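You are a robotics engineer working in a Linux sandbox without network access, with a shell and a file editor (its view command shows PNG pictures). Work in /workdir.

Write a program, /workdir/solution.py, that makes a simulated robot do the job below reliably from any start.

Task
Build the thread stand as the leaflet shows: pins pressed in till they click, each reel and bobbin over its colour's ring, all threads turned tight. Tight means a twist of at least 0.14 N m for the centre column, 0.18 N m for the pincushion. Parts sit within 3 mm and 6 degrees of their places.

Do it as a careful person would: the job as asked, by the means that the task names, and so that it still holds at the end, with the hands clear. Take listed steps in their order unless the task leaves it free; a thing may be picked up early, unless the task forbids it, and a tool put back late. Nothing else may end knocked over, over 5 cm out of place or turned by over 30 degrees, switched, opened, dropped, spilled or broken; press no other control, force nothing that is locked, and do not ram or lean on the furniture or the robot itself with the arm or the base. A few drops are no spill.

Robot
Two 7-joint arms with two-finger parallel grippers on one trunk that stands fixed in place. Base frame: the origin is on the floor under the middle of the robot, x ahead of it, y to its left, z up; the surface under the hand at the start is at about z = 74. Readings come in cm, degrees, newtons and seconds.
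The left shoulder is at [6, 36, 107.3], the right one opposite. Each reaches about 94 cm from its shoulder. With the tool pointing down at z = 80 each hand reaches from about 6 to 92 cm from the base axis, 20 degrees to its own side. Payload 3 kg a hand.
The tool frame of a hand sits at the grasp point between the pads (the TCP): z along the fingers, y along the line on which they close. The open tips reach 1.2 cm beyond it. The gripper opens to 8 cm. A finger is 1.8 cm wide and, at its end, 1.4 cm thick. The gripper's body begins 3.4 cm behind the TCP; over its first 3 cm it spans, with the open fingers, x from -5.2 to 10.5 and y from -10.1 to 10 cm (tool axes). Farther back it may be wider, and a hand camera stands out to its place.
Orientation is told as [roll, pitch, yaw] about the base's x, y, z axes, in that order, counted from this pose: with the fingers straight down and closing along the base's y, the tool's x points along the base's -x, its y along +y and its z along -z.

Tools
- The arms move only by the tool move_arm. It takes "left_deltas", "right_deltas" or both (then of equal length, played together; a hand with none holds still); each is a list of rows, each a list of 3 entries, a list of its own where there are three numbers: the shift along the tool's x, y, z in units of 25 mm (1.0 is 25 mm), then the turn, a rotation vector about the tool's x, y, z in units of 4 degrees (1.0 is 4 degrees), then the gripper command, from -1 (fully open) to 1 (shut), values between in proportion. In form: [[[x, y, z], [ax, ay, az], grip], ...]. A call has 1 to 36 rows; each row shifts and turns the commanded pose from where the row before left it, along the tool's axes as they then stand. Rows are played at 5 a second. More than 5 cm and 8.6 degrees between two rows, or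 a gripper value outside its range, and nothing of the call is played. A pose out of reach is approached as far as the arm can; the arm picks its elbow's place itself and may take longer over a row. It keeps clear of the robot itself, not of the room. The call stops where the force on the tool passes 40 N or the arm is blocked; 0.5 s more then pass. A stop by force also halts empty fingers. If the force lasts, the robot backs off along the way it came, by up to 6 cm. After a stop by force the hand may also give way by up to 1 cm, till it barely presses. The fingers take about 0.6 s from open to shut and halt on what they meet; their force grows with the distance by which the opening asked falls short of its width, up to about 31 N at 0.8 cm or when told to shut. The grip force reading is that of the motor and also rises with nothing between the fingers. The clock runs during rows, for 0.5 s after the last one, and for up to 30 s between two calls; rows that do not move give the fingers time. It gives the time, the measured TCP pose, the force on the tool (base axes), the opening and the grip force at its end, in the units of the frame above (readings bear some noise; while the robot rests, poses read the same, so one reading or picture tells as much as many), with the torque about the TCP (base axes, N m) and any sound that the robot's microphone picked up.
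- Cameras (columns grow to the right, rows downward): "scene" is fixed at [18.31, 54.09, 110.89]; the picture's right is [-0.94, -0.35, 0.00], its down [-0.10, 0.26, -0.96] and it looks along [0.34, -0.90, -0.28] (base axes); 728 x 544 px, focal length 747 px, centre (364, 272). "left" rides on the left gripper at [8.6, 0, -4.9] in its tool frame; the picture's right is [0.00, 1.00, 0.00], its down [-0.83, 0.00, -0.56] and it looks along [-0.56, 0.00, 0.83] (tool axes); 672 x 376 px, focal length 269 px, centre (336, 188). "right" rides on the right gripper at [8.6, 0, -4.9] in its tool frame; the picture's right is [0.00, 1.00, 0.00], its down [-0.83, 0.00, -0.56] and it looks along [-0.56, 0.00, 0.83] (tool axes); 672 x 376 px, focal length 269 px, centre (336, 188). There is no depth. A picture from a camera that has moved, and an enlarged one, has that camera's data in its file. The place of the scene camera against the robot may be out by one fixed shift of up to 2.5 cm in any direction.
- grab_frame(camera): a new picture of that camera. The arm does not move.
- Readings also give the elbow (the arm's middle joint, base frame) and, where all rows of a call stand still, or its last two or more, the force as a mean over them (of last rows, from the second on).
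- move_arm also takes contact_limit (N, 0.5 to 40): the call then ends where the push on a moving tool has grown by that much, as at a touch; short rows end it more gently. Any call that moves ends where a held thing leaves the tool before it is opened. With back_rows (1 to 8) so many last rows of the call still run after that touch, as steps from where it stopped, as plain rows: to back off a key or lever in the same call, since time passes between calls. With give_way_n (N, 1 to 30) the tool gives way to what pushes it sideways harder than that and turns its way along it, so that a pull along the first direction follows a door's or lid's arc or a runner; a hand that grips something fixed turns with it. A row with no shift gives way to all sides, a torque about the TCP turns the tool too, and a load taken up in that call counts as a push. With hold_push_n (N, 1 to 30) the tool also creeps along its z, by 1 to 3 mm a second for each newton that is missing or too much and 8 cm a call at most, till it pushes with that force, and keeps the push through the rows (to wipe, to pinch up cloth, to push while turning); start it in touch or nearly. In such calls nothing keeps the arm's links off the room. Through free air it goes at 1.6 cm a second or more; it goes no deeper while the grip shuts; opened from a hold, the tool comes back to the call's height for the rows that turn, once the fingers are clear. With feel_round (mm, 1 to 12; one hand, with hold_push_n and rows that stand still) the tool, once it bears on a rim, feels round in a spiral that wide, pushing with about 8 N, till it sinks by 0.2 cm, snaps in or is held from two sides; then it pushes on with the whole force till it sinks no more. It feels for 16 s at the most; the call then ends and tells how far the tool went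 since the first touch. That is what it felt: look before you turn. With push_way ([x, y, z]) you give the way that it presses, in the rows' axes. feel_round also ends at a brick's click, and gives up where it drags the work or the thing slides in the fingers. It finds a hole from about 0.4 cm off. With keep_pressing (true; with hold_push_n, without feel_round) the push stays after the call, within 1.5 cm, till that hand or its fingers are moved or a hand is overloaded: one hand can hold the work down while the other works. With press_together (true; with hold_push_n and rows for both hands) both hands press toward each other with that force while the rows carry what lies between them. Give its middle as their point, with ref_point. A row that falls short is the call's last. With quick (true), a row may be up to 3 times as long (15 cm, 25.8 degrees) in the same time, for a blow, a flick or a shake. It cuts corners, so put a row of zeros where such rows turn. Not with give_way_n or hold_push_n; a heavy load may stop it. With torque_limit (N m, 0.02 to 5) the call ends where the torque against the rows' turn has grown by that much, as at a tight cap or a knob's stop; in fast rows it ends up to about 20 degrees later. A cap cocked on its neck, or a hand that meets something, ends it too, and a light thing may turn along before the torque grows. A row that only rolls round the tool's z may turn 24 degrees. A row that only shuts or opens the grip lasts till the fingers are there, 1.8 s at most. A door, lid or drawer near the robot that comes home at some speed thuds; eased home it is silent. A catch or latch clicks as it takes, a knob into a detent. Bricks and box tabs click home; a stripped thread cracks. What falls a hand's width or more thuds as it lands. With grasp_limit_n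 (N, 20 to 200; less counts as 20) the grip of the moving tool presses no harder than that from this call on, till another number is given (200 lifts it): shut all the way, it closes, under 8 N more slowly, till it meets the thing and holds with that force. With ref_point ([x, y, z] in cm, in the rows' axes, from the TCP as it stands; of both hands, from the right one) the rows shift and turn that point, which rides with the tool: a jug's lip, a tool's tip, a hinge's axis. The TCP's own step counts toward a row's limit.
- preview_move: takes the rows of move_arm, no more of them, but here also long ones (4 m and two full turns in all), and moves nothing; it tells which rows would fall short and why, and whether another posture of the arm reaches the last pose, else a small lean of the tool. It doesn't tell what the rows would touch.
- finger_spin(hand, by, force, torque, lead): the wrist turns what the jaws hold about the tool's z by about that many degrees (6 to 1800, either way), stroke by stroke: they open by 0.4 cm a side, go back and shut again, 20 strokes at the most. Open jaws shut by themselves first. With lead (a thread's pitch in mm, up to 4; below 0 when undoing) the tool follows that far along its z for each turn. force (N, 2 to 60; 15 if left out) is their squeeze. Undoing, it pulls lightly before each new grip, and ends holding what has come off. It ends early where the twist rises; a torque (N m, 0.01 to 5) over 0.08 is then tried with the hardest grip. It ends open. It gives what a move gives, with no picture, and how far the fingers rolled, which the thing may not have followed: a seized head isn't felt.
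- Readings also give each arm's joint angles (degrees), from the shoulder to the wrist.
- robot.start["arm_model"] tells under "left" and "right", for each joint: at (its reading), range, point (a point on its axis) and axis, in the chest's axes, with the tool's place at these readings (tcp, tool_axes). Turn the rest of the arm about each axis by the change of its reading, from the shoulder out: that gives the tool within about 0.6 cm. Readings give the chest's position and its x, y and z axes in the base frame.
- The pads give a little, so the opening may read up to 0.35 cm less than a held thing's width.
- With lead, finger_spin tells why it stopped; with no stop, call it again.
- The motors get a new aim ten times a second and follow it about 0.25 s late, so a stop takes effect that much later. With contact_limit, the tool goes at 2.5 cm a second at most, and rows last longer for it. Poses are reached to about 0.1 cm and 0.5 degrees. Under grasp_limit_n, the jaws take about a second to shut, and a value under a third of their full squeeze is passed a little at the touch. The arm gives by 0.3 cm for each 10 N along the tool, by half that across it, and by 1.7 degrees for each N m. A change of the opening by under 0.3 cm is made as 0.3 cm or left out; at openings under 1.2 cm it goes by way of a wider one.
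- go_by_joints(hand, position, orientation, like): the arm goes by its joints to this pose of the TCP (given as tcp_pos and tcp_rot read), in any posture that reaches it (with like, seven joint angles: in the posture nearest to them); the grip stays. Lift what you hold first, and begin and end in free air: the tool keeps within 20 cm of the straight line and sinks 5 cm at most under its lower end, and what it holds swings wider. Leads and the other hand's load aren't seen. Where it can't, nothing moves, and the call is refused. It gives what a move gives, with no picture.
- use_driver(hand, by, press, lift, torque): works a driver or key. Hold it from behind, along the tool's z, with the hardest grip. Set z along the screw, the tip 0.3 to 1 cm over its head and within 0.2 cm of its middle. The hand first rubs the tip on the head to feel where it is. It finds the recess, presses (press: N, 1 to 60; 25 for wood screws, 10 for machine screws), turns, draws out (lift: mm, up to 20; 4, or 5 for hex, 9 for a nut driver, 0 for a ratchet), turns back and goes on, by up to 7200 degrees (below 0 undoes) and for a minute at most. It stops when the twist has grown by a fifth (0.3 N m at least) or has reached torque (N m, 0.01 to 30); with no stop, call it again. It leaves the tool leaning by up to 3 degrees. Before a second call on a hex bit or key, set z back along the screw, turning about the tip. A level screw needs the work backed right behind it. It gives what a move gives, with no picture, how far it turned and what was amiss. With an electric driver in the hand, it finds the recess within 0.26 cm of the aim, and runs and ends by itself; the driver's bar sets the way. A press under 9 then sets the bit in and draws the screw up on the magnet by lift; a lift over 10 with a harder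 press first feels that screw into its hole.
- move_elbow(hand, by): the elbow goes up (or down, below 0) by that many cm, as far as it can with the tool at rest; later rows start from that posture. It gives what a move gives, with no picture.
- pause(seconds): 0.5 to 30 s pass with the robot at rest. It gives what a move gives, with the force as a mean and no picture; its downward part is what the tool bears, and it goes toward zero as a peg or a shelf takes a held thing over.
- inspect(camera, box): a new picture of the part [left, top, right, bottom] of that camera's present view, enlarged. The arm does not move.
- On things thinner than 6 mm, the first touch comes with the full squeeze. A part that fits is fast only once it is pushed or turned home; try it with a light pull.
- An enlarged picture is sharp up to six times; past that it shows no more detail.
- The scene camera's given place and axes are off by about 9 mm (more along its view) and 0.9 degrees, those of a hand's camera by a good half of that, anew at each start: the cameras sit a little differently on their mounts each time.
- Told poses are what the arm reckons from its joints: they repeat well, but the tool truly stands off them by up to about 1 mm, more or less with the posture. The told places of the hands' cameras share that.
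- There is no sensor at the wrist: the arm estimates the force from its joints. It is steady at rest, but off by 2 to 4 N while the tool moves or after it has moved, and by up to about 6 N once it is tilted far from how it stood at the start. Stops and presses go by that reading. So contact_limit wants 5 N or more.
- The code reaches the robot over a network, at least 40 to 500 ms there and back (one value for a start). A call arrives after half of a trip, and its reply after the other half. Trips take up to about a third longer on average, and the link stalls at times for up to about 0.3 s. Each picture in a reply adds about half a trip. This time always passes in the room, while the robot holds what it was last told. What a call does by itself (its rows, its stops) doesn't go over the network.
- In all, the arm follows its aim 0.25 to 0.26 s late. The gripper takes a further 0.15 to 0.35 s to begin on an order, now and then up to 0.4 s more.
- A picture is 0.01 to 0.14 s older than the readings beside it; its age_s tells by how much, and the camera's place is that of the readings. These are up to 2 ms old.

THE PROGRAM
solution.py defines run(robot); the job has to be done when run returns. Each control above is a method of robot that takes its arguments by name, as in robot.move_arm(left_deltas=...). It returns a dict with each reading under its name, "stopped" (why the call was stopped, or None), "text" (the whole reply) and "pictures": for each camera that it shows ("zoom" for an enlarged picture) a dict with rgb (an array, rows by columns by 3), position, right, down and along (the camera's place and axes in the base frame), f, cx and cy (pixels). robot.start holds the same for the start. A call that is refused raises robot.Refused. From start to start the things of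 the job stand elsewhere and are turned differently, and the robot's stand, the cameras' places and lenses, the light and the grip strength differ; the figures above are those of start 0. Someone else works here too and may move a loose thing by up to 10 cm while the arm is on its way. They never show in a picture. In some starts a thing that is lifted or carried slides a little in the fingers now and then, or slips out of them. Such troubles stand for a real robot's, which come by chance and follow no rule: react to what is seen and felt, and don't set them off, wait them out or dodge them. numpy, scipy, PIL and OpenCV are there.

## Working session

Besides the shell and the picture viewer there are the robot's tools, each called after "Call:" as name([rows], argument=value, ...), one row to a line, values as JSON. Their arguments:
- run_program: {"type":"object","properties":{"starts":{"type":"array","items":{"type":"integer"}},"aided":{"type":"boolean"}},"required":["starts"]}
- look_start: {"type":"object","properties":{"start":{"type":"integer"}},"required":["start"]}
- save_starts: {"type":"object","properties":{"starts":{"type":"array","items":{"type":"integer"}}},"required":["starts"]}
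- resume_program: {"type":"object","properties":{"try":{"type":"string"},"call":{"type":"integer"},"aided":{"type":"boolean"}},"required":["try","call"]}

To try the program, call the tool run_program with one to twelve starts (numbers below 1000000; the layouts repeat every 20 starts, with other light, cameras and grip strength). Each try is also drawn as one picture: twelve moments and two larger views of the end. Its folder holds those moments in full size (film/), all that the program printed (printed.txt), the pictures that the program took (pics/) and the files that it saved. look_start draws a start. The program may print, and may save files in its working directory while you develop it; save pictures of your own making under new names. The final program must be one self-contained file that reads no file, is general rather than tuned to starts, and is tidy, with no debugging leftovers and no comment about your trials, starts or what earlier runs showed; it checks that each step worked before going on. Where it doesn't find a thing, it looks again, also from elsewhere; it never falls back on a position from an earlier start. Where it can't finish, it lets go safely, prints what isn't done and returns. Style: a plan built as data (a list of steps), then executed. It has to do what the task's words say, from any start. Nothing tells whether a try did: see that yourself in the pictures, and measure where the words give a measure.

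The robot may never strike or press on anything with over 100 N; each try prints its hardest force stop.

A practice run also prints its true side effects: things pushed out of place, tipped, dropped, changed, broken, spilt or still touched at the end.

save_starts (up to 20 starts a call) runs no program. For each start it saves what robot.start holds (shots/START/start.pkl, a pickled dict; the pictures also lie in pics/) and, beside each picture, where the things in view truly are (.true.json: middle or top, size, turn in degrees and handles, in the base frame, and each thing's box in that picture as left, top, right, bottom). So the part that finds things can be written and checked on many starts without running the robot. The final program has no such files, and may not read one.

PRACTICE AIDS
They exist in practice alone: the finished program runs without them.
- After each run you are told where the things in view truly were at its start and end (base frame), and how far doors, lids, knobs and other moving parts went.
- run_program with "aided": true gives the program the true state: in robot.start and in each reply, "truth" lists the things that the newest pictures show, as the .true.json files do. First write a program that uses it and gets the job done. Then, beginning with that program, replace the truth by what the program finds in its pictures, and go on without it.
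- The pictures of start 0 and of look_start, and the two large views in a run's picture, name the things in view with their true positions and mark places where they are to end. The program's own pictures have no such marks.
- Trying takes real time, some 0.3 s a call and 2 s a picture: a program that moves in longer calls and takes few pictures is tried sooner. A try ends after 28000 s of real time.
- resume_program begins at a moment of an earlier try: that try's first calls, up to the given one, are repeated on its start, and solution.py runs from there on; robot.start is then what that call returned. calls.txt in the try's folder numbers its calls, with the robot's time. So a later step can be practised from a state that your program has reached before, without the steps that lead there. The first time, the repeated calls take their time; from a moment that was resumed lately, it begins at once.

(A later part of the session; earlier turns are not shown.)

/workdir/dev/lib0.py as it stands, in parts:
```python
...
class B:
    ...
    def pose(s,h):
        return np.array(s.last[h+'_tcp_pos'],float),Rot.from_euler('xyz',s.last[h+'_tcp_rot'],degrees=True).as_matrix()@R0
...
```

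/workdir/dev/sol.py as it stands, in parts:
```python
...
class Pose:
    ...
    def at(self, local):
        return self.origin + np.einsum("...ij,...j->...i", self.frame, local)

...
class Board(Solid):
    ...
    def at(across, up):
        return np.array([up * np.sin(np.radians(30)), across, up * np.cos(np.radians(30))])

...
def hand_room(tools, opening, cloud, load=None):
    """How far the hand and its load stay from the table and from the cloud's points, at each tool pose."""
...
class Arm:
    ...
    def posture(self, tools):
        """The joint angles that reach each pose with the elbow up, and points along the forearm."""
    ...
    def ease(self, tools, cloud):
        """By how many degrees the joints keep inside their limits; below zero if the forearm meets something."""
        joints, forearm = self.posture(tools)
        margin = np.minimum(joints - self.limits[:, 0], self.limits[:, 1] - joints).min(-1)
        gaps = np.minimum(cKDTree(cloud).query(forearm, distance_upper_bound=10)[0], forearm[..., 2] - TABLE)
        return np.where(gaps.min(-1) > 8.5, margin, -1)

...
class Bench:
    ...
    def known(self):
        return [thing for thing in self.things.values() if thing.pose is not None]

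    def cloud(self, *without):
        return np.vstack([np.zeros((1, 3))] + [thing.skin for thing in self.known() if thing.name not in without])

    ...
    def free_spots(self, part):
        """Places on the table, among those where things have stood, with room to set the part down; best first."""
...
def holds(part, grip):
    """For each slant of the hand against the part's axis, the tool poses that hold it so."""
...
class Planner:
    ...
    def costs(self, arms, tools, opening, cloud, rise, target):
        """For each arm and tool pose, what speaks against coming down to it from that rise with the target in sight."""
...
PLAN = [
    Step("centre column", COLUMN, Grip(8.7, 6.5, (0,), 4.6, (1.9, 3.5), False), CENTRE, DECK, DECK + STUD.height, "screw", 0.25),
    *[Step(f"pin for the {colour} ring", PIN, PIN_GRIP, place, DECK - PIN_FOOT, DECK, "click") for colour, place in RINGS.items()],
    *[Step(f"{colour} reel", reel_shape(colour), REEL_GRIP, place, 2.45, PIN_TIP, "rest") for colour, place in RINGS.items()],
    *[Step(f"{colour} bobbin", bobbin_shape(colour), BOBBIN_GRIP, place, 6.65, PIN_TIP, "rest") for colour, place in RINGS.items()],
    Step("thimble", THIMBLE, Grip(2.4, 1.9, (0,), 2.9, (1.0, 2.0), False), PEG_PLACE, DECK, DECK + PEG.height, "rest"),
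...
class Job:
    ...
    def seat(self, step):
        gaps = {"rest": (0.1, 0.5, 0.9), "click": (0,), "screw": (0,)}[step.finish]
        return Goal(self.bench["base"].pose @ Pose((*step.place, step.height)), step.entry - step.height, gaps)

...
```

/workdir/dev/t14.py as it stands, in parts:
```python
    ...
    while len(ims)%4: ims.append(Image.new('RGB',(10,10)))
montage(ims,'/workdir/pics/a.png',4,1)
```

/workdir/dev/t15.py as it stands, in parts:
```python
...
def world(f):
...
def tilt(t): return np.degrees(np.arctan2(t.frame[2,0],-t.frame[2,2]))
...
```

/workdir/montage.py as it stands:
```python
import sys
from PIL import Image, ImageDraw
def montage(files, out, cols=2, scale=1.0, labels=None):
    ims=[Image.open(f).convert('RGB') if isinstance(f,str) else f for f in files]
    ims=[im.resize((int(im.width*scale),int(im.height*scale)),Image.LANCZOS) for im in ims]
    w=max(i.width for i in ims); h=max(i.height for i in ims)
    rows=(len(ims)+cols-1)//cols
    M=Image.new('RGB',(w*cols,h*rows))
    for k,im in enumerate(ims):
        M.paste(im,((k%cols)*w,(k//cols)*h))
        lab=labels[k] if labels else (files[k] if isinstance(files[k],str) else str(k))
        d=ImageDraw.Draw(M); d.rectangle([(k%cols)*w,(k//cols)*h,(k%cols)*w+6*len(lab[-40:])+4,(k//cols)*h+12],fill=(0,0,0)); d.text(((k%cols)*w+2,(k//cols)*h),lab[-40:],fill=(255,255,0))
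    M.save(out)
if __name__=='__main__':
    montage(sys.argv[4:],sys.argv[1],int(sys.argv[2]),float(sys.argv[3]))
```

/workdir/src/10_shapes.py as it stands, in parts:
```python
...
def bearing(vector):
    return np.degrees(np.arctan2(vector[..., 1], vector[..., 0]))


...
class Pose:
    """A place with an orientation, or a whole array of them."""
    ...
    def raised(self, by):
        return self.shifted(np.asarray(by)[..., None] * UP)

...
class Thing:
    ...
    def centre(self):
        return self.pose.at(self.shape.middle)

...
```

```bash
cd /workdir && cat src/60_job.py; cat dev/t15.py; cat dev/common.py
```

```text
# ---------------------------------------------------------------- the job

# A part, how it is gripped, its seat on the base (place and height), the height at which it meets
# its pin, stud or hole, how it is finished there, and for a thread the torque in N m.
Step = namedtuple("Step", "part shape grip place height entry finish torque", defaults=[None])

PIN_TIP = DECK - PIN_FOOT + PIN.height
REEL_GRIP = Grip(3.8, 3.2, (0,), 4.4, (2.6, 3.5), True)
BOBBIN_GRIP = Grip(1.4, 1.2, (0,), 3.3, (1.6, 2.4), True)
PIN_GRIP = Grip(6.7, 5.8, (0,), 1.8, (0.2, 0.8), False)

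PLAN = [
    Step("centre column", COLUMN, Grip(8.7, 6.5, (0,), 4.6, (1.9, 3.5), False), CENTRE, DECK, DECK + STUD.height, "screw", 0.25),
    *[Step(f"pin for the {colour} ring", PIN, PIN_GRIP, place, DECK - PIN_FOOT, DECK, "click") for colour, place in RINGS.items()],
    *[Step(f"{colour} reel", reel_shape(colour), REEL_GRIP, place, 2.45, PIN_TIP, "rest") for colour, place in RINGS.items()],
    *[Step(f"{colour} bobbin", bobbin_shape(colour), BOBBIN_GRIP, place, 6.65, PIN_TIP, "rest") for colour, place in RINGS.items()],
    Step("thimble", THIMBLE, Grip(2.4, 1.9, (0,), 2.9, (1.0, 2.0), False), PEG_PLACE, DECK, DECK + PEG.height, "rest"),
    Step("button dish", DISH, Grip(2.05, 2.05, (4.6, -4.6), 2.2, (0.2, 0.8), False), CENTRE, 10.7, DECK + COLUMN.height, "rest"),
    Step("pincushion", CUSHION, Grip(3.2, 3.0, (0,), 5.4, (2.4, 4.5), False), CENTRE, 11.15, DECK + COLUMN.height, "screw", 0.3),
]

# Looks over the bench before anything is known, as TCP place, yaw and tilt.
FIRST_LOOKS = [((41, -36, 107), 0, 0), ((41, -4, 107), 0, 0), ((48, -22, 107), 0, 15), ((44, -48, 107), 25, -5)]
# Closer looks, as a place on the table seen from the rack, distance, yaw and tilt.
CLOSER_LOOKS = [((x, y), distance, 0, tilt) for x, distance, tilt, sweep in ((-11, 27, 30, (5, -18, -41)), (7, 30, 15, (-41, -18, 5)))
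                for y in sweep]
THREAD_PITCH = 1.25
ATTEMPTS = 10


class Job:
    """Carries out the steps, checking each one."""

    def __init__(self, robot):
        self.arms = [Arm(robot, "right"), Arm(robot, "left")]
        self.bench = Bench([Thing(step.part, step.shape) for step in PLAN])
        self.planner = Planner(self.bench, self.arms)

    # ------------------------------------------------------------ looking

    def look(self, points=None):
        picture = self.arm.picture(points)
        load = self.arm.load
        self.bench.cover([picture], *([load.posed(self.arm.pose @ load.pose)] if load else []))
        return picture

    def look_at(self, target, distance, yaw, tilt, points=None):
        self.arm.travel(self.planner.viewpoint(self.arm, target, distance, yaw, tilt), self.bench.cloud())
        return self.look(points)

    def closer_looks(self, yaw=0):
        rack = self.bench["rack"].pose
        return [self.look_at(rack.at((*place, 0)), distance, yaw + turned, tilt) for place, distance, turned, tilt in CLOSER_LOOKS]

    def calibrate_camera(self, earlier=()):
        """Finds the mount error and the colour cast of the working arm's camera."""
        base, arm = self.bench["base"], self.arm
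        heading = bearing(base.centre - arm.shoulder)
        pictures = [*earlier] + [self.look_at(base.centre, distance, heading + yaw, tilt, base.skin)
                                 for distance, yaw, tilt in ((20, -75, -5), (27, 0, 15), (20, 75, -5))]
        self.bench.cover(pictures)
        showing = [picture for picture in pictures if picture.shows(base.skin, "base").mean() > 0.5]
        arm.mount, base = calibrate(base, showing)
        if judge(base, showing).edges < 0.6:
            raise Trouble("the base's rings don't match from one picture to the next")
        arm.balance, arm.calibrated = colour_balance(base, pictures), True
        for picture in pictures:
            picture.remount(arm.mount)
            picture.rebalance(arm.balance)
        self.bench.put(base)
        return pictures

    def survey(self):
        """Finds the base, the rack, the leaflet and the parts."""
        bench, pictures = self.bench, []
        for place, yaw, tilt in FIRST_LOOKS:
            self.arm.travel(Pose(place, hand_frame(yaw, tilt)), bench.cloud(), 0)
            pictures.append(self.look())
            if (len(pictures) > 1 and bench.seek("base", pictures, np.array([58, -22]), 36)
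                    and bench.seek("rack", pictures, bench["base"].centre, 40)
                    and bench.seek("leaflet", pictures, bench["rack"].pose.at((25, -22, 0)), 22)):
                break
        else:
            raise Trouble("the base, the rack and the leaflet are not all in sight")
        bench.put(bench["next job"].posed(bench["rack"].pose))
        pictures = self.calibrate_camera(pictures + self.closer_looks())
        bench.refit("leaflet", pictures, 2)
        if not bench.refit("rack", pictures, 2):
            raise Trouble("the rack is not where it first seemed to be")
        pins = [step.part for step in PLAN if step.shape is PIN]
        for name, hole in zip(pins, RACK_HOLES):
            bench.mount(name, "rack", Pose((*hole, RACK_TOP - PIN_FOOT)))
        for step in sorted(PLAN, key=lambda step: -step.shape.radius):
            if step.part not in pins:
                bench.seek(step.part, pictures, bench["rack"].pose.at((0, -18, 0)), 44)

    def find(self, name, near):
        """Looks for a thing round its last place, from more and more sides, and then all over the bench."""
        bench, pictures = self.bench, []
        target = np.append(near[:2], TABLE)
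        heading = bearing(target - self.arm.shoulder)
        for distance, yaw, tilt in ((28, 0, 25), (28, 60, 10), (28, -60, 10)):
            pictures.append(self.look_at(target, distance, heading + yaw, tilt))
            if bench[name].shape is PIN:
                bench.refit("rack", pictures) or bench.seek("rack", pictures, bench["rack"].centre, 13)
            if len(pictures) > 1 and bench.seek(name, pictures, target, 15):
                return
        if not bench.seek(name, pictures + self.closer_looks(), bench["rack"].pose.at((0, -18, 0)), 44):
            raise Trouble(f"the {name} is nowhere in sight")

    def catch_up(self, names, picture):
        """Finds the things that have left their places, and says so."""
        places = {name: self.bench[name].centre for name in names}
        for name in names:
            self.bench.forget(name)
        for name, place in places.items():
            if not self.bench.seek(name, [picture], place, 12):
                self.find(name, place)
        if names:
            raise Trouble(f"not in the expected place: {', '.join(names)}")

    def use(self, arm):
        """Makes this arm the working one, with the other out of its way."""
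        for other in self.arms:
            if other is not arm and apart(other.pose, other.home)[0] > 5:
                other.travel(other.home, self.bench.cloud())
        self.arm = arm

    # ------------------------------------------------------------ handling

    def pick(self, name, grip, tool):
        arm, bench = self.arm, self.bench
        expected = bench[name]
        arm.travel(tool.raised(HOVER), bench.cloud(), grip.opening)
        picture = self.look()
        bench.riders.pop(name, None)
        self.catch_up([name] if not bench.refit(name, [picture]) else bench.missing(picture), picture)
        part = bench[name]
        tool = part.pose @ expected.pose.inverse() @ tool
        if apart(part.pose, expected.pose)[1] > 12 or hand_room(tool[None], grip.opening, bench.cloud(name))[0] < 0.1:
            raise Trouble(f"the {name} lies otherwise than the grip was planned for")
        arm.glide(tool.raised(HOVER))
        arm.glide(tool, contact_limit=10)
        if apart(arm.pose, tool)[0] > 0.4:
            self.planner.shunned.append(tool)
            raise Trouble(f"the fingers don't get down to the {name}")
        arm.grip(0)
        if not grip.widths[0] < arm.width < grip.widths[1]:
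            arm.grip(grip.opening)
            self.planner.shunned.append(tool)
            raise Trouble(f"the fingers missed the {name}")
        held = arm.pose.inverse() @ part.pose
        arm.load = part.posed(held.shifted((0, (tool.inverse() @ part.pose).origin[1] - held.origin[1], 0)))
        bench.forget(name)

    def tool_for(self, pose):
        """The tool pose, turned as little as can be, that brings the load's foot and axis to this pose."""
        held = self.arm.pose @ self.arm.load.pose
        rotation = spin(unit(np.cross(held.axis, pose.axis)) * angle_between(held.axis, pose.axis))
        return self.arm.pose.turned(rotation, held.origin).shifted(pose.origin - held.origin)

    def measure_load(self, picture):
        """Corrects the load's pose in the fingers, where it may have slid or swung."""
        arm = self.arm
        tool, held = arm.pose, arm.load.posed(arm.pose @ arm.load.pose)
        steady = fit(held, [picture], ways((0.2, 0.2, 0.003), (0.05, 0.3, 0.02), tool.frame), (0.3, 0.15, 0.08, 0.05))
        slips = lattice(spread(-0.9, 0.9, 0.3), spread(-0.3, 1.5, 0.3), spread(-20, 20, 4))
        poses = tool @ Pose(np.insert(slips[:, :2], 1, 0, 1), turn("y", slips[:, 2])) @ arm.load.pose
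        slid, score = search(held, poses, [picture], 0.3, ways((0.3, 0.2, 0.3), (0.3, 4, 0.3), tool.frame), 2)
        steady_score = merit(judge(steady, [picture]))
        if max(score, steady_score) > GONE:
            arm.load = held.posed(tool.inverse() @ (slid if score > steady_score + 0.03 else steady).pose)

    def line_up(self, goal):
        """Brings the load just over its goal, seeing both in one picture; gives the goal as it is seen now."""
        arm, bench = self.arm, self.bench
        on_base = bench["base"].pose.inverse() @ goal.pose
        mounted = (np.abs(on_base.origin[:2]) < (9.5, 6.6)).all()
        for _ in range(4):
            mouth = goal.pose.raised(goal.lead)
            picture = self.look(np.vstack([arm.pose.at(arm.load.skin), mouth.at(circle(3, 0, 8))]))
            self.measure_load(picture)
            if mounted:
                if not bench.track_stand(picture):
                    raise Trouble("the base is not where it was")
                goal = goal._replace(pose=bench["base"].pose @ on_base)
            tool = self.tool_for(goal.pose.raised(goal.lead + 0.5))
            shift, angle = length((tool.origin - arm.pose.origin) * LEVEL), apart(tool, arm.pose)[1]
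            if shift < 0.35 and angle < 3:
                break
            arm.glide(self.tool_for(goal.pose.raised(goal.lead + 1.2)))
        arm.settle(tool)
        return goal

    def above(self, goal):
        """How far the load's foot is above its goal."""
        return (self.arm.pose @ self.arm.load.pose).height - goal.pose.height

    def lower(self, goal, gap):
        """Lowers the load straight down until it touches something or is that gap above its goal."""
        self.arm.glide(self.arm.aim.raised(gap - self.above(goal)), 0.2, contact_limit=7)

    def engage(self, goal, gap):
        """Gets the load onto its pin or into its hole; gives the goal as it was last seen."""
        arm = self.arm
        for attempt in range(4):
            goal = self.line_up(goal)
            self.lower(goal, gap)
            if attempt and self.above(goal) > goal.lead - 0.3:
                arm.rest(4, hold_push_n=8, feel_round=4)
            if self.above(goal) < max(goal.lead - 0.3, gap + 0.15):
                return goal
            arm.glide(arm.aim.raised(goal.lead + 1.4 - self.above(goal)))
        raise Trouble(f"the {arm.load.name} doesn't go in")

    def let_go(self, grip):
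        arm = self.arm
        load, arm.load = arm.load, None
        self.bench.put(load.posed(arm.pose @ load.pose))
        arm.grip(grip.opening)

    def carry(self, goal, place, gap):
        """Takes the load to just over its goal."""
        self.arm.travel(place.raised(goal.lead + 1.2 - gap), self.bench.cloud())

    def set_down(self, step, goal, transfer):
        """Puts the load down on the way, to take it anew."""
        self.carry(goal, transfer.place, transfer.gap)
        if standing(goal.pose):
            self.engage(goal, transfer.gap - 0.1)
        else:
            self.arm.glide(transfer.place, 0.2, contact_limit=7)
        self.let_go(step.grip)
        if standing(goal.pose):
            self.bench.put(self.bench[step.part].posed(goal.pose))

    # ------------------------------------------------------------ finishing

    def rest(self, step, goal, gap):
        for _ in range(2):
            if self.above(goal) > gap + 0.25:
                self.lower(goal, gap)
        self.let_go(step.grip)

    def click(self, step, goal, gap):
        for force in (20, 26, 32):
            reply = self.arm.rest(8, hold_push_n=force)
            if "snap" in reply["text"]:
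                break
        self.let_go(step.grip)

    def screw(self, step, goal, gap):
        arm = self.arm
        load, arm.load = arm.load, None
        self.bench.put(load.posed(goal.pose))
        for _ in range(5):
            reply = arm.call("finger_spin", hand=arm.side, by=720, force=20, torque=step.torque, lead=THREAD_PITCH)
            arm.opening = arm.width
            if reply["stopped"]:
                break
        arm.grip(step.grip.opening)

    def seat(self, step):
        gaps = {"rest": (0.1, 0.5, 0.9), "click": (0,), "screw": (0,)}[step.finish]
        return Goal(self.bench["base"].pose @ Pose((*step.place, step.height)), step.entry - step.height, gaps)

    def is_seated(self, step):
        """Whether a picture from above the hand's last place shows the part on its seat."""
        arm, bench = self.arm, self.bench
        goal = self.seat(step)
        bench.put(bench[step.part].posed(goal.pose))
        arm.glide(arm.aim.raised(3.5), 1)
        picture = self.look(np.vstack([bench[step.part].skin, goal.pose.at(circle(3, 0, 8))]))
        bench.track_stand(picture)
        part = bench[step.part].posed(self.seat(step).pose)
        seen = fit(part, [picture], ways((0.02, 0.02, 0.3)), (0.3, 0.15, 0.06))
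        return merit(judge(seen, [picture])) > 0.3 and length(seen.centre - part.centre) < 0.3

    def attempt(self, step):
        """Moves the part to its seat, or one stop nearer to it; tells whether it is seated."""
        bench = self.bench
        if bench[step.part].pose is None:
            self.find(step.part, self.arm.pose.origin)
        part, goal = bench[step.part], self.seat(step)
        steepest = {"rest": 72, "click": 12, "screw": 0}[step.finish]
        transfer = self.planner.transfer(part, step.grip, goal, steepest)
        direct = transfer is not None
        if not direct:
            goal, transfer = self.planner.relay(part, step.grip, goal, steepest)
        self.use(transfer.arm)
        if not self.arm.calibrated:
            self.calibrate_camera()
        self.pick(step.part, step.grip, transfer.pick)
        if not direct:
            self.set_down(step, goal, transfer)
            return False
        self.carry(goal, transfer.place, transfer.gap)
        goal = self.engage(goal, transfer.gap)
        getattr(self, step.finish)(step, goal, transfer.gap)
        if not self.is_seated(step):
            print("NOT SEATED")
        bench.mount(step.part, "base", Pose((*step.place, step.height)))
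        if step.finish != "rest":
            bench.fixed.add(step.part)
        return True

    def carry_out(self, step):
        for _ in range(ATTEMPTS):
            try:
                if self.attempt(step):
                    return
            except Trouble as trouble:
                print(f"{step.part}: {trouble}")
                if self.arm.load:
                    raise
        raise Trouble(f"the {step.part} could not be fitted")


def run(robot):
    job = Job(robot)
    for arm in job.arms:
        arm.glide(arm.aim.raised(max(0, 106 - arm.aim.height)), 3)
    job.use(job.arms[0])
    job.survey()
    for step in PLAN:
        job.carry_out(step)
    job.arm.travel(job.arm.home, job.bench.cloud())
from common import *
class R: pass
def world(f):
    D=pickle.load(open(f,'rb')); r=R(); r.start=D['start']; job=Job(r); b=job.bench
    W={n:Pose(o,fr) for n,o,fr in pickle.load(open(f.replace('data.pkl','world.pkl'),'rb'))}
    if 'start30' in f: W['centre column']=W['centre column']@Pose((0,0,8.5),turn('x',180))
    for n in ('base','rack','leaflet'): b.put(b[n].posed(W[n]))
    b.put(b['next job'].posed(W['rack']))
    for s,h in zip([s for s in PLAN if s.shape is PIN],RACK_HOLES): b.mount(s.part,'rack',Pose((*h,0.5)))
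    for s in PLAN:
        if s.part in W: b.put(b[s.part].posed(W[s.part]))
    return job,D
def tilt(t): return np.degrees(np.arctan2(t.frame[2,0],-t.frame[2,2]))
if __name__=='__main__':
  files=sorted(glob.glob('/workdir/runs/0*/data.pkl'))
  if len(sys.argv)>1: files=[f for f in files if any(f'start{a}/' in f for a in sys.argv[1:])]
  for f in files:
    job,D=world(f); b=job.bench; t0=time.time(); msg=f[18:25]
    a=job.arms[0]; j=a.posture(a.pose)[0]; assert np.abs(j-D['start']['right_joint angles']).max()<6,(j,D['start']['right_joint angles'])
    for a in job.arms: a.aim=a.home
    for s in PLAN:
        msg+=' | '+s.part[:1]+s.part.split()[-1][:2]
        try:
          for k in range(4):
            part,goal=b[s.part],job.seat(s); st={"rest":72,"click":12,"screw":0}[s.finish]
            tr=job.planner.transfer(part,s.grip,goal,st); direct=tr is not None
            if not direct: goal,tr=job.planner.relay(part,s.grip,goal,st)
            a=tr.arm; a.route(tr.pick.raised(HOVER),b.cloud(),s.grip.opening); a.aim=tr.pick; a.opening=s.grip.opening
            a.load=part.posed(tr.pick.inverse()@part.pose); b.forget(s.part)
            up,ac,dn=a.route(tr.place.raised(goal.lead+1.2-tr.gap),b.cloud(),a.opening); top=max((ac@a.load.pose).height)-74
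            a.load=None; a.aim=tr.place; b.put(part.posed(goal.pose))
            if tr.cost>3 or not direct or a.side=='left' or abs(tilt(tr.pick))>1: msg+=f" {'L' if a.side=='left' else ''}{'' if direct else 'R' if standing(goal.pose) else 'Y'}{tilt(tr.pick):.0f}/{tilt(tr.place):.0f}{'g%.1f'%tr.gap if tr.gap>.1 else ''}c{tr.cost:.1f}"
            if direct: break
        except Trouble as e: msg+=f' FAIL {e}'; job.arms[0].load=job.arms[1].load=None
        b.mount(s.part,'base',Pose((*s.place,s.height)))
    import re
    print(re.sub(r' \| [a-z]{3}(?= \||$)','',msg),round(time.time()-t0),flush=True)
import sys,time,pickle,glob,os; sys.path.insert(0,'/workdir/dev'); sys.path.insert(0,'/workdir')
from sol import *
from PIL import Image, ImageDraw
from montage import montage
def overlay(pic,things,scale=1,spacing=0.12,color=(0,255,0),mask=False):
    rgb=pic.raw.copy()
    if mask:
        near=np.min(list(pic.layers.values()),0).repeat(2,0).repeat(2,1)[:pic.size[1],:pic.size[0]]; rgb[np.isfinite(near)]*=0.6
    im=Image.fromarray(np.clip(rgb,0,255).astype(np.uint8)).resize(tuple(int(v*scale) for v in pic.size),Image.LANCZOS); d=ImageDraw.Draw(im)
    for t in things:
        if t is None or t.pose is None or not hasattr(t.shape,'marks'): continue
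        m=t.shape.marks(t.pose,pic.eye,spacing); W=t.pose.at(m.points)
        px,dep=pic.project(W); ok=pic.shows(W,t.name)
        for (u,v),w,o in zip((px+0.5)*scale,m.weights,ok):
            if o: d.point([u,v],fill=color if w>0.9 else (255,0,255))
    return im
SH={'centre column':COLUMN,'reel pin':PIN,'thimble':THIMBLE,'button dish':DISH,'pincushion':CUSHION}
for h in RINGS: SH[h+' reel']=reel_shape(h); SH[h+' bobbin']=bobbin_shape(h)
def truth_thing(t):
    n=t['name']; c=np.array(t['centre'],float); sh=SH.get(n)
    if sh is None: return None
    fr=turn('z',t['yaw'])@turn('y',t['tilt'])
    o=c-fr@sh.middle
    if t['tilt']==0 and abs(o[2]-74)<0.15: o[2]=74
    return Thing(n,sh,Pose(o,fr))
def load(f):
    D=pickle.load(open(f,'rb')); w=8 if '009_' in f else 0
    D['pics']=[(k,Picture(s,np.zeros(6),(1,1,1),fingers_at(Pose(*tp),w))) for k,s,tp in D['shots']]
    return D
def loadcal(f):
    D=load(f); mount,bal=pickle.load(open(f.replace('data.pkl','cal.pkl'),'rb'))
    for k,p in D['pics']: p.remount(mount); p.rebalance(bal)
    D['W']={n:Pose(o,fr) for n,o,fr in pickle.load(open(f.replace('data.pkl','world.pkl'),'rb'))}
    D['P']=lambda *ks:[p for k,p in D['pics'] if k in ks]
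    return D
def crop(p,things,c,r=48,scale=3):
    u,v=p.project(c)[0]; return overlay(p,things,scale,0.25).crop(tuple(int(scale*x) for x in (u-r,v-r,u+r,v+r)))
```

View /workdir/start0/pics/000_scene.png

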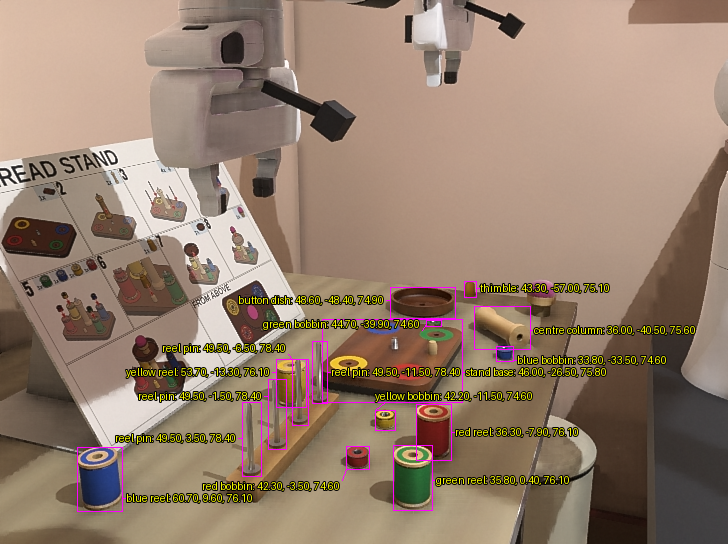

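View /workdir/start0/pics/000_left.png

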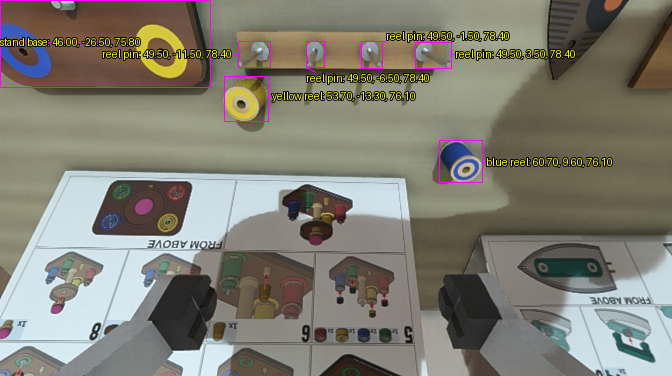

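```bash
cd /workdir && ls runs runs/010_start30 && cat dev/collector.py && cat dev/t9.py && cat shots/0/pics/000_scene.true.json | head -c 4000
```

```text
runs:
002_start1
003_start0
004_start0
005_start1
006_start1
007_start1
008_start1
009_start20
009_start21
009_start22
009_start23
009_start24
009_start25
009_start26
009_start27
009_start28
009_start29
010_start30
011_start31
011_start32
011_start33
011_start34
011_start35
011_start36
011_start37
011_start38
011_start39
012_start30
013_start30

runs/010_start30:
cal.pkl
calls.txt
data.pkl
film
film.png
pics
printed.txt
solution.py
world.pkl
import sys; sys.path.insert(0,'/workdir/dev')
from lib0 import *
def run(robot):
    b=B(robot); h='right'; th={}; shots=[]
    def note(r):
        for t in r.get('truth',[]): th[(t['name'],tuple(t['centre']))]=t
    def shot(tag,cam,yaw,tilt,zoom=None):
        p,R=camat(h,b,cam,None,yaw,tilt)
        rows=b.rows(h,p,R)+[[[0,0,0],[0,0,0],1]]*3
        for i in range(0,len(rows),36): b.call('move_arm',right_deltas=rows[i:i+36])
        if zoom is None: r=b.call('grab_frame',camera=h); f=r['pictures'][h]
        else: r=b.call('inspect',camera=h,box=zoom); f=r['pictures']['zoom']
        note(r); shots.append((tag,f,b.pose(h)))
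    note(robot.start)
    b.go('left',[36,48,108],tool(0),show=False)
    b.g[h]=1
    shot('far',(38,-38,112),0,-3); shot('far',(38,-5,112),0,-3)
    pins=[t['centre'] for t in th.values() if t['name']=='reel pin']; rx_,ry_,_=np.mean(pins,0)
    for x,z,tilt,ys in [(-13,101,30,(5,-18,-41)),(-3,102,15,(-41,-18,5))]:
        for y in ys: shot('near',(rx_+x,ry_+y,z),0,tilt)
    Bc=np.array([t['centre'] for t in th.values() if t['name']=='stand base'][0]); Bc[2]=76.2
    def aimed(tag,P,d,yaw,tilt,z):
        R=tool(yaw,tilt); al=R@np.array([-.5625,0,.8268])
        shot(tag,np.array(P)-al*d,yaw,tilt,[int(336-336/z),int(188-188/z),int(336+336/z),int(188+188/z)])
    for yaw,tilt,d,z in [(-70,-5,22,1.5),(0,20,30,2),(80,-5,22,1.5)]:
        aimed('cal',Bc,d,yaw,tilt,z)
    if DETAIL:
        T={t['name']:t for t in th.values()}
        yb=T['stand base']['yaw']
        peg=Bc+rz(yb)@np.array([0,-4.2,0.7])
        for name,P,z in [('peg',peg,6),('stud',Bc+[0,0,.6],6)]+[(n,T[n]['centre'],z) for n,z in [('centre column',3.2),('reel pin',3.2),('thimble',6),('button dish',3),('pincushion',4)] if n in T]+[('rack',(rx_,ry_,75),1.6)]:
            for yaw,tilt in [(-20,-20),(50,5)]:
                aimed(name,P,21,yaw,tilt,z)
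        shot('leaflet',(rx_-12,ry_-30,104),0,-25); shot('leaflet',(rx_-10,ry_-5,104),-30,-20)
    pickle.dump(dict(truth=list(th.values()),shots=shots,start={k:v for k,v in robot.start.items()}),open('data.pkl','wb'))
DETAIL=False
from common import *
files=sorted(glob.glob('/workdir/runs/0*/data.pkl'))
if len(sys.argv)>1: files=[f for f in files if any(f'start{a}/' in f for a in sys.argv[1:])]
FLAT=ways((.5,.5,0),(0,0,5))
for f in files:
    D=load(f); t0=time.time(); P=lambda *ks:[p for k,p in D['pics'] if k in ks]
    T={t['name']:t for t in D['truth']}; rc=np.mean([t['centre'] for t in D['truth'] if t['name']=='reel pin'],0)
    b,m=search(Thing('base',BASE),resting(BASE,lattice(spread(30,90,.8),spread(-60,15,.8)),turn('z',np.arange(0,360,7.5)),TABLE),P('far'),0.8,ways((.5,.5,.5),(0,0,5)))
    b=b.posed(Pose(np.append(b.pose.origin[:2],TABLE),b.pose.frame))
    allp=P('far','near','cal'); mount,b=calibrate(b,[p for p in allp if p.shows(b.skin,'base').mean()>0.6])
    bal=colour_balance(b,P('far','cal'))
    for p in allp: p.remount(mount); p.rebalance(bal)
    known=[b]
    def covered(*ks):
        for p in P(*ks): p.cover(known)
        return P(*ks)
    msg=f[18:25]+f' base {m:.2f} {length((b.centre-T["stand base"]["centre"])[:2]):.2f} {bal.round(2)}'
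    rack,m=search(Thing('rack',RACK),resting(RACK,around(b.centre,38,.7),turn('z',np.arange(-90,90,6)),TABLE),covered('far'),0.7,FLAT)
    msg+=f' rack {m:.2f} {length((rack.centre-rc)[:2]):.1f}'
    leaf,m=search(Thing('leaflet',LEAFLET),resting(LEAFLET,rack.centre[:2]+lattice(spread(12,42,1),spread(-45,0,1)),turn('z',np.arange(-25,25,2.5)),TABLE),covered('far'),1.0,2*FLAT)
    msg+=f' leaf {m:.2f} |'
    known+=[leaf,rack]+[Thing(f'pin{i}',PIN,rack.pose@Pose((*h,0.5))) for i,h in enumerate(RACK_HOLES)]; t1=time.time()
    for n in ['button dish','pincushion']+[h+' reel' for h in RINGS]+['centre column','thimble']+[h+' bobbin' for h in RINGS]:
        sh=SH[n]; pics=covered('far','near'); c=float(np.clip(0.3*sh.size,0.35,0.7))
        places=rack.centre[:2]+lattice(spread(-24,25,c),spread(-56,20,c))
        low=np.vstack([k.skin for k in known]); low=low[low[:,2]<TABLE+4,:2]
        places=places[cKDTree(low).query(places)[0]>0.8*sh.radius]
        poses=resting(sh,places,turn('z',np.arange(0,360,12))@turn('y',90) if sh is COLUMN else np.eye(3),TABLE)
        th,m=search(Thing(n,sh),poses,pics,c,FLAT if sh is COLUMN else ways((.5,.5,0)))
        err=length((th.centre-T[n]['centre'])[:2]) if n in T else -1
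        th2,m2=search(Thing(n,sh),poses[length(poses.at(sh.middle)-th.centre)>4],pics,c,FLAT if sh is COLUMN else ways((.5,.5,0)))
        msg+=f' {n[:1]+n.split()[-1][:3]} {m*100:.0f}/{m2*100:.0f}'+('' if err<0.35 else f' ERR{err:.1f}')
        known.append(th)
    pickle.dump([(k.name,np.array(k.pose.origin),np.array(k.pose.frame)) for k in known],open(f.replace('data.pkl','world.pkl'),'wb'))
    print(msg,round(t1-t0,1),round(time.time()-t1,1),flush=True)
{"time_s": 0.0, "things": [{"name": "stand base", "centre": [46.0, -26.5, 75.8], "size": [19.0, 13.2, 3.7], "yaw": -90.0, "tilt": 0, "foot_top_z": [74.0, 77.7], "box": [322, 319, 462, 402]}, {"name": "red reel", "centre": [36.3, -7.9, 76.1], "size": [3.2, 3.2, 4.2], "yaw": 138.0, "tilt": 0, "foot_top_z": [74.0, 78.2], "box": [416, 404, 451, 460]}, {"name": "red bobbin", "centre": [42.3, -3.5, 74.6], "size": [2.1, 2.1, 1.2], "yaw": 121.0, "tilt": 0, "foot_top_z": [74.0, 75.2], "box": [346, 446, 369, 469]}, {"name": "yellow reel", "centre": [53.7, -13.3, 76.1], "size": [3.2, 3.2, 4.2], "yaw": 90.0, "tilt": 0, "foot_top_z": [74.0, 78.2], "box": [276, 359, 306, 407]}, {"name": "yellow bobbin", "centre": [42.2, -11.5, 74.6], "size": [2.1, 2.1, 1.2], "yaw": 82.0, "tilt": 0, "foot_top_z": [74.0, 75.2], "box": [375, 410, 395, 430]}, {"name": "blue reel", "centre": [60.7, 9.6, 76.1], "size": [3.2, 3.2, 4.2], "yaw": 173.0, "tilt": 0, "foot_top_z": [74.0, 78.2], "box": [77, 447, 122, 511]}, {"name": "blue bobbin", "centre": [33.8, -33.5, 74.6], "size": [2.1, 2.1, 1.2], "yaw": 58.0, "tilt": 0, "foot_top_z": [74.0, 75.2], "box": [496, 346, 513, 361]}, {"name": "green reel", "centre": [35.8, 0.4, 76.1], "size": [3.2, 3.2, 4.2], "yaw": -91.0, "tilt": 0, "foot_top_z": [74.0, 78.2], "box": [393, 445, 432, 510]}, {"name": "green bobbin",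 "centre": [44.7, -39.9, 74.6], "size": [2.1, 2.1, 1.2], "yaw": 132.0, "tilt": 0, "foot_top_z": [74.0, 75.2], "box": [426, 320, 441, 326]}, {"name": "thimble", "centre": [43.3, -57.0, 75.1], "size": [1.8, 1.8, 2.2], "yaw": 34.0, "tilt": 0, "foot_top_z": [74.0, 76.2], "box": [464, 281, 476, 297]}, {"name": "button dish", "centre": [48.6, -48.4, 74.9], "size": [9.6, 9.6, 1.8], "yaw": 3.0, "tilt": 0, "foot_top_z": [74.0, 75.8], "box": [390, 287, 455, 318]}, {"name": "reel pin", "centre": [49.5, 3.5, 78.4], "size": [1.6, 1.6, 7.6], "yaw": 90.0, "tilt": 0, "foot_top_z": [74.5, 82.2], "box": [242, 402, 261, 476]}, {"name": "reel pin", "centre": [49.5, -1.5, 78.4], "size": [1.6, 1.6, 7.6], "yaw": 90.0, "tilt": 0, "foot_top_z": [74.5, 82.2], "box": [268, 379, 286, 449]}, {"name": "reel pin", "centre": [49.5, -6.5, 78.4], "size": [1.6, 1.6, 7.6], "yaw": 90.0, "tilt": 0, "foot_top_z": [74.5, 82.2], "box": [292, 359, 308, 425]}, {"name": "reel pin", "centre": [49.5, -11.5, 78.4], "size": [1.6, 1.6, 7.6], "yaw": 90.0, "tilt": 0, "foot_top_z": [74.5, 82.2], "box": [312, 341, 327, 403]}, {"name": "centre column", "centre": [36.0, -40.5, 75.6], "size": [3.2, 3.2, 10.2], "yaw": -46.0, "tilt": 90, "foot_top_z": [74.0, 77.2], "box": [474, 306, 530, 349]}]}
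```

```bash
cd /workdir && export OMP_NUM_THREADS=1 && sed -i 's/; assert np.abs(j-D\[.start.\]\[.right_joint angles.\]).max()<6,(j,D\[.start.\]\[.right_joint angles.\])//' dev/t15.py && cat > dev/t16.py <<'E'
from t15 import *
files=sorted(glob.glob('/workdir/runs/0*/data.pkl'))
for f in files:
    job,D=world(f); b=job.bench
    c=b['centre column']
    print(f[18:25],'base',b['base'].centre[:2].round(0),round(bearing(b['base'].pose.frame[:,0])),'col',c.centre[:2].round(0),round(bearing(c.pose.axis)),'leaf',b['leaflet'].pose.origin[:2].round(0),'rack',b['rack'].centre[:2].round(0),'sh',job.arms[0].shoulder.round(0))
    s=PLAN[0]; goal=job.seat(s); cloud=b.cloud(s.part)
    tools=goal.pose@AZIMUTHS@Pose((0,0,8.7),DOWN)
    print('   top ease',job.arms[0].ease(tools,cloud).max().round(),job.arms[0].ease(tools.raised(3),cloud).max().round(),'room',hand_room(tools,4.6,cloud).max())
    for slant,tools,load in holds(c,s.grip):
        if abs(slant) in (45,):
            print('   ',slant,len(tools),[a.ease(tools,cloud).round() for a in job.arms],[a.ease(tools.raised(4),cloud).round() for a in job.arms],hand_room(tools,4.6,cloud).round(1), job.arms[0].posture(tools)[0].round())
E
cd dev && python t16.py
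```

```text
start20 base [ 46. -27.] -90 col [ 36. -41.] -46 leaf [ 63. -17.] rack [49. -4.] sh [  6. -36. 107.]
   top ease 8.0 10.0 room 2.5
    -45 1 [array([23.]), array([-10.])] [array([21.]), array([-10.])] [-0.8] [[-19.  26.   0. 141.  23.  57.   7.]]
start21 base [ 66. -26.] 31 col [ 48. -47.] 57 leaf [ 79. -27.] rack [64. -4.] sh [  6. -36. 107.]
   top ease 23.0 27.0 room 2.5
    -45 1 [array([36.]), array([-10.])] [array([34.]), array([-10.])] [0.7] [[ -1.  33.   0. 128. -45.  57. -20.]]
start22 base [ 44. -20.] -84 col [ 43. -46.] -11 leaf [ 69. -30.] rack [50.  1.] sh [  6. -36. 107.]
   top ease 8.0 10.0 room 2.5
    -45 1 [array([44.]), array([-10.])] [array([42.]), array([-10.])] [0.5] [[-14.  36.   0. 120.  -2.  69.  -1.]]
start23 base [ 66. -29.] 161 col [ 55. -59.] 11 leaf [ 81. -19.] rack [64. -9.] sh [  6. -36. 107.]
   top ease 23.0 26.0 room 2.5
    -45 1 [array([37.]), array([-10.])] [array([42.]), array([-10.])] [0.5] [[-17.  53.   0.  87. -20.  83. -18.]]
start24 base [ 62. -22.] -91 col [51. -7.] -6 leaf [ 84. -20.] rack [64.  1.] sh [  6. -36. 107.]
   top ease 20.0 24.0 room 2.5
    -45 1 [array([38.]), array([17.])] [array([43.]), array([20.])] [-2.5] [[25. 52.  0. 89. 22. 81. 20.]]
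start25 base [ 57. -25.] 92 col [ 42. -20.] 173 leaf [ 73. -27.] rack [59. -4.] sh [  6. -36. 107.]
   top ease 15.0 19.0 room 2.5
    -45 1 [array([-12.]), array([22.])] [array([-8.]), array([22.])] [0.7] [[  32.   21.    0.  154. -137.   41.   -5.]]
start26 base [ 61. -23.] -95 col [ 46. -38.] -173 leaf [ 81. -27.] rack [65.  1.] sh [  6. -36. 107.]
   top ease 19.0 23.0 room 2.5
    -45 1 [array([-42.]), array([-10.])] [array([-41.]), array([-10.])] [0.7] [[ -5.  20.   0. 154. 167.  40.   2.]]
start27 base [ 66. -20.] 83 col [ 47. -26.] 2 leaf [ 78. -28.] rack [60.  1.] sh [  6. -36. 107.]
   top ease 25.0 28.0 room 2.5
    -45 1 [array([50.]), array([-10.])] [array([49.]), array([-10.])] [0.5] [[ 11.  39.   0. 114.   6.  72.   4.]]
start28 base [ 65. -25.] -90 col [ 54. -46.] 94 leaf [ 84. -28.] rack [65. -4.] sh [  6. -36. 107.]
   top ease 23.0 26.0 room 2.5
    -45 1 [array([33.]), array([-10.])] [array([31.]), array([-10.])] [0.7] [[  0.  32.   0. 130. -76.  47. -25.]]
start29 base [ 50. -20.] -90 col [ 64. -16.] -100 leaf [ 71. -13.] rack [54.  1.] sh [  6. -36. 107.]
   top ease 11.0 16.0 room 2.5
    -45 1 [array([27.]), array([-10.])] [array([28.]), array([-10.])] [-0.2] [[ 11.  41.   0. 113.  83.  41.  39.]]
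start30 base [ 56. -22.] -90 col [ 41. -32.] -12 leaf [ 74. -29.] rack [59.  1.] sh [  6. -36. 107.]
   top ease 15.0 19.0 room 2.5
    -45 1 [array([36.]), array([-10.])] [array([34.]), array([-10.])] [0.7] [[  1.  32.   0. 128.  10.  65.   5.]]
start31 base [ 63. -35.] -113 col [ 48. -23.] -119 leaf [ 79. -22.] rack [60. -9.] sh [  6. -36. 107.]
   top ease 20.0 24.0 room 2.5
    -45 1 [array([7.]), array([-10.])] [array([11.]), array([-10.])] [0.1] [[  9.  25.   0. 145. 118.  39.  13.]]
start32 base [ 67. -35.] -179 col [ 48. -57.] 55 leaf [ 83. -26.] rack [64. -9.] sh [  6. -36. 107.]
   top ease 23.0 27.0 room 2.5
    -45 1 [array([39.]), array([-10.])] [array([36.]), array([-10.])] [0.7] [[-13.  34.   0. 125. -52.  56. -24.]]
start33 base [ 61. -26.] -90 col [ 51. -44.] -90 leaf [ 84. -25.] rack [64. -4.] sh [  6. -36. 107.]
   top ease 18.0 22.0 room 2.5
    -45 1 [array([38.]), array([-10.])] [array([36.]), array([-10.])] [0.7] [[-24.  34.   0. 126.  51.  56.  23.]]
start34 base [ 68. -27.] -104 col [ 84. -37.] 51 leaf [ 93. -24.] rack [74. -4.] sh [  6. -36. 107.]
   top ease 25.0 28.0 room 2.5
    -45 1 [array([-10.]), array([-10.])] [array([-10.]), array([-10.])] [-2.2] [[  8.  84.   0.  27. -30. 103. -41.]]
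start35 base [ 59. -29.] 174 col [ 44. -40.] 102 leaf [ 78. -23.] rack [59. -9.] sh [  6. -36. 107.]
   top ease 16.0 20.0 room 2.5
    -45 1 [array([16.]), array([-10.])] [array([13.]), array([4.])] [0.2] [[ 10.  23.   0. 148. -83.  45. -12.]]
start36 base [ 53. -27.] -93 col [ 48. -52.] 77 leaf [ 78. -28.] rack [60. -4.] sh [  6. -36. 107.]
   top ease 13.0 17.0 room 2.5
    -45 1 [array([30.]), array([-10.])] [array([27.]), array([-10.])] [0.5] [[ -7.  30.   0. 134. -69.  49. -21.]]
start37 base [ 55. -26.] -91 col [ 48. -39.] 147 leaf [ 76. -29.] rack [59. -4.] sh [  6. -36. 107.]
   top ease 14.0 18.0 room 2.5
    -45 1 [array([-14.]), array([7.])] [array([-11.]), array([7.])] [0.2] [[   2.   22.    0.  150. -139.   39.   -7.]]
start38 base [ 54. -20.] -87 col [ 70. -32.] -117 leaf [ 76. -14.] rack [60.  1.] sh [  6. -36. 107.]
   top ease 14.0 18.0 room 2.5
    -45 1 [array([27.]), array([-10.])] [array([27.]), array([-10.])] [0.7] [[ -3.  44.   0. 107.  82.  41.  43.]]
start39 base [ 46. -22.] -90 col [ 62. -13.] 48 leaf [ 68. -31.] rack [49.  1.] sh [  6. -36. 107.]
   top ease 9.0 12.0 room 2.5
    -45 1 [array([22.]), array([19.])] [array([25.]), array([24.])] [-2.6] [[ 28.  67.   0.  59. -14.  97. -17.]]
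```

```bash
cd /workdir && export OMP_NUM_THREADS=1 && cat > dev/t17.py <<'E'
from t15 import *
files=sorted(glob.glob('/workdir/runs/0*/data.pkl'))
files=[f for f in files if any(f'start{a}/' in f for a in sys.argv[1:])]
import matplotlib; matplotlib.use('Agg'); import matplotlib.pyplot as plt
fig,ax=plt.subplots(2,4,figsize=(20,12))
for f,x in zip(files,ax.flat):
    job,D=world(f); b=job.bench
    c=b['centre column']; s=PLAN[0]; goal=job.seat(s); cloud=b.cloud(s.part)
    P=b.cloud(); P=P[P[:,2]<90]; x.scatter(P[:,1]*-1,P[:,0],c=P[:,2],s=1); x.set_aspect('equal'); x.set_xlim(-25,65); x.set_ylim(25,95); x.set_title(f[18:25])
    e=c.pose.at((0,0,10)); x.plot(-e[1],e[0],'ro')
    sp=b.free_spots(c)
    for p in sp: x.plot(-p[1],p[0],'kx')
    print(f[18:25],len(sp))
    for slant,tools,load in holds(c,s.grip):
        print('   ',slant,len(tools),round(tilt(tools[0])),[a.ease(tools,cloud).round() for a in job.arms],hand_room(tools,4.6,cloud).round(1), job.planner.costs(job.arms,tools,4.6,cloud,4,c.centre).round(1).T)
plt.tight_layout(); plt.savefig('/workdir/pics/a.png',dpi=70)
E
cd dev && python t17.py 20 24 26 29 31 34 37 39
```

```text
Traceback (most recent call last):
  File "/workdir/dev/t17.py", line 4, in <module>
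    import matplotlib; matplotlib.use('Agg'); import matplotlib.pyplot as plt
    ^^^^^^^^^^^^^^^^^
ModuleNotFoundError: No module named 'matplotlib'
```

```bash
cd /workdir && export OMP_NUM_THREADS=1 && cat >> dev/common.py <<'E'

def plan_view(b,marks=(),title='',k=6):
    im=Image.new('RGB',(90*k,70*k),'white'); d=ImageDraw.Draw(im)
    xy=lambda p:((25-p[1])*k,(97-p[0])*k)
    for t in b.known():
        for p in t.skin:
            g=int(np.clip((p[2]-74)*20,0,255)); d.point(xy(p),fill=(g,100,255-g))
    for p in marks:
        u,v=xy(p); d.ellipse([u-3,v-3,u+3,v+3],outline='red')
    d.text((3,3),title,fill='black'); return im
def grid(ims,cols,path):
    w=max(i.width for i in ims); h=max(i.height for i in ims); rows=(len(ims)+cols-1)//cols
    G=Image.new('RGB',(w*cols,h*rows),'gray')
    for n,i in enumerate(ims): G.paste(i,(n%cols*w,n//cols*h))
    G.save(path)
E
cat > dev/t17.py <<'E'
from t15 import *
files=sorted(glob.glob('/workdir/runs/0*/data.pkl'))
files=[f for f in files if any(f'start{a}/' in f for a in sys.argv[1:])]
ims=[]
for f in files:
    job,D=world(f); b=job.bench
    c=b['centre column']; s=PLAN[0]; goal=job.seat(s); cloud=b.cloud(s.part)
    sp=b.free_spots(c)
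    ims.append(plan_view(b,[c.pose.at((0,0,10))]+sp,f[18:25]))
    print(f[18:25],len(sp))
    for slant,tools,load in holds(c,s.grip):
        print('   ',slant,len(tools),round(tilt(tools[0])),*[a.ease(tools,cloud).round() for a in job.arms],hand_room(tools,4.6,cloud).round(1), *job.planner.costs(job.arms,tools,4.6,cloud,4,c.centre).round(1))
grid(ims,3,'/workdir/pics/a.png')
E
cd dev && python t17.py 20 24 26 29 34 39
```

```text
start20 7
    -41 1 49 [26.] [-10.] [-0.8] [inf] [inf]
    -45 1 45 [23.] [-10.] [-0.8] [inf] [inf]
    -55 1 35 [16.] [-10.] [-0.8] [inf] [inf]
    65 1 -25 [10.] [-10.] [-0.7] [inf] [inf]
    -65 1 25 [10.] [-10.] [-0.7] [inf] [inf]
    72 1 -18 [6.] [-10.] [-0.6] [inf] [inf]
    -72 1 18 [6.] [-10.] [-0.6] [inf] [inf]
    90 1 0 [-55.] [-10.] [0.1] [inf] [inf]
    -90 1 0 [-55.] [-10.] [0.1] [inf] [inf]
    110 1 20 [-8.] [-15.] [1.1] [inf] [inf]
    -110 1 -20 [-8.] [14.] [1.1] [inf] [1.8]
start24 7
    -41 1 49 [36.] [5.] [-3.1] [inf] [inf]
    -45 1 45 [38.] [17.] [-2.5] [inf] [inf]
    -55 1 35 [44.] [30.] [-0.8] [inf] [inf]
    65 1 -25 [39.] [-7.] [-0.7] [inf] [inf]
    -65 1 25 [41.] [37.] [0.] [inf] [inf]
    72 1 -18 [31.] [-9.] [-0.2] [inf] [inf]
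    -72 1 18 [31.] [41.] [0.] [inf] [inf]
    90 1 0 [8.] [-19.] [-0.3] [inf] [inf]
    -90 1 0 [8.] [17.] [-0.3] [inf] [inf]
    110 1 20 [-1.] [0.] [-0.6] [inf] [inf]
    -110 1 -20 [-10.] [0.] [-0.6] [inf] [inf]
start26 8
    -41 1 49 [-42.] [-10.] [0.2] [inf] [inf]
    -45 1 45 [-42.] [-10.] [0.7] [inf] [inf]
    -55 1 35 [-41.] [-10.] [0.6] [inf] [inf]
    65 1 -25 [-38.] [-10.] [0.5] [inf] [inf]
    -65 1 25 [-38.] [-10.] [0.5] [inf] [inf]
    72 1 -18 [-48.] [-10.] [0.4] [inf] [inf]
    -72 1 18 [-48.] [-10.] [0.4] [inf] [inf]
    90 1 0 [-10.] [-10.] [0.1] [inf] [inf]
    -90 1 0 [-10.] [-10.] [0.1] [inf] [inf]
    110 1 20 [20.] [-10.] [0.] [inf] [inf]
    -110 1 -20 [13.] [-13.] [0.] [inf] [inf]
start29 8
    -41 1 49 [31.] [-10.] [-0.3] [inf] [inf]
    -45 1 45 [27.] [-10.] [-0.2] [inf] [inf]
    -55 1 35 [19.] [-10.] [0.] [inf] [inf]
    65 1 -25 [12.] [-10.] [-0.3] [inf] [inf]
    -65 1 25 [12.] [-10.] [0.] [inf] [inf]
    72 1 -18 [9.] [-10.] [0.1] [inf] [inf]
    -72 1 18 [9.] [-10.] [0.1] [inf] [inf]
    90 1 0 [14.] [12.] [-0.2] [inf] [inf]
    -90 1 0 [-11.] [12.] [-0.2] [inf] [inf]
    110 1 20 [33.] [25.] [-0.4] [inf] [inf]
    -110 1 -20 [-23.] [25.] [-0.4] [inf] [inf]
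start34 8
    -41 1 49 [-10.] [-10.] [-2.9] [inf] [inf]
    -45 1 45 [-10.] [-10.] [-2.2] [inf] [inf]
    -55 1 35 [-10.] [-10.] [-0.9] [inf] [inf]
    65 1 -25 [-26.] [-10.] [0.] [inf] [inf]
    -65 1 25 [-10.] [-10.] [0.3] [inf] [inf]
    72 1 -18 [-28.] [-10.] [0.5] [inf] [inf]
    -72 1 18 [-10.] [-10.] [0.8] [inf] [inf]
    90 1 0 [-22.] [-10.] [1.6] [inf] [inf]
    -90 1 0 [9.] [-10.] [1.6] [1.7] [inf]
    110 1 20 [-1.] [-10.] [1.3] [inf] [inf]
    -110 1 -20 [25.] [-10.] [1.3] [1.4] [inf]
start39 8
    -41 1 49 [13.] [16.] [-2.6] [inf] [inf]
    -45 1 45 [22.] [19.] [-2.6] [inf] [inf]
    -55 1 35 [33.] [24.] [-2.4] [inf] [inf]
    65 1 -25 [0.] [-7.] [-1.7] [inf] [inf]
    -65 1 25 [40.] [27.] [-1.7] [inf] [inf]
    72 1 -18 [-1.] [-2.] [-1.] [inf] [inf]
    -72 1 18 [41.] [28.] [-1.] [inf] [inf]
    90 1 0 [-9.] [16.] [-0.2] [inf] [inf]
    -90 1 0 [15.] [30.] [-0.2] [inf] [inf]
    110 1 20 [-2.] [28.] [0.4] [inf] [3.]
    -110 1 -20 [-2.] [28.] [0.4] [inf] [3.]
```

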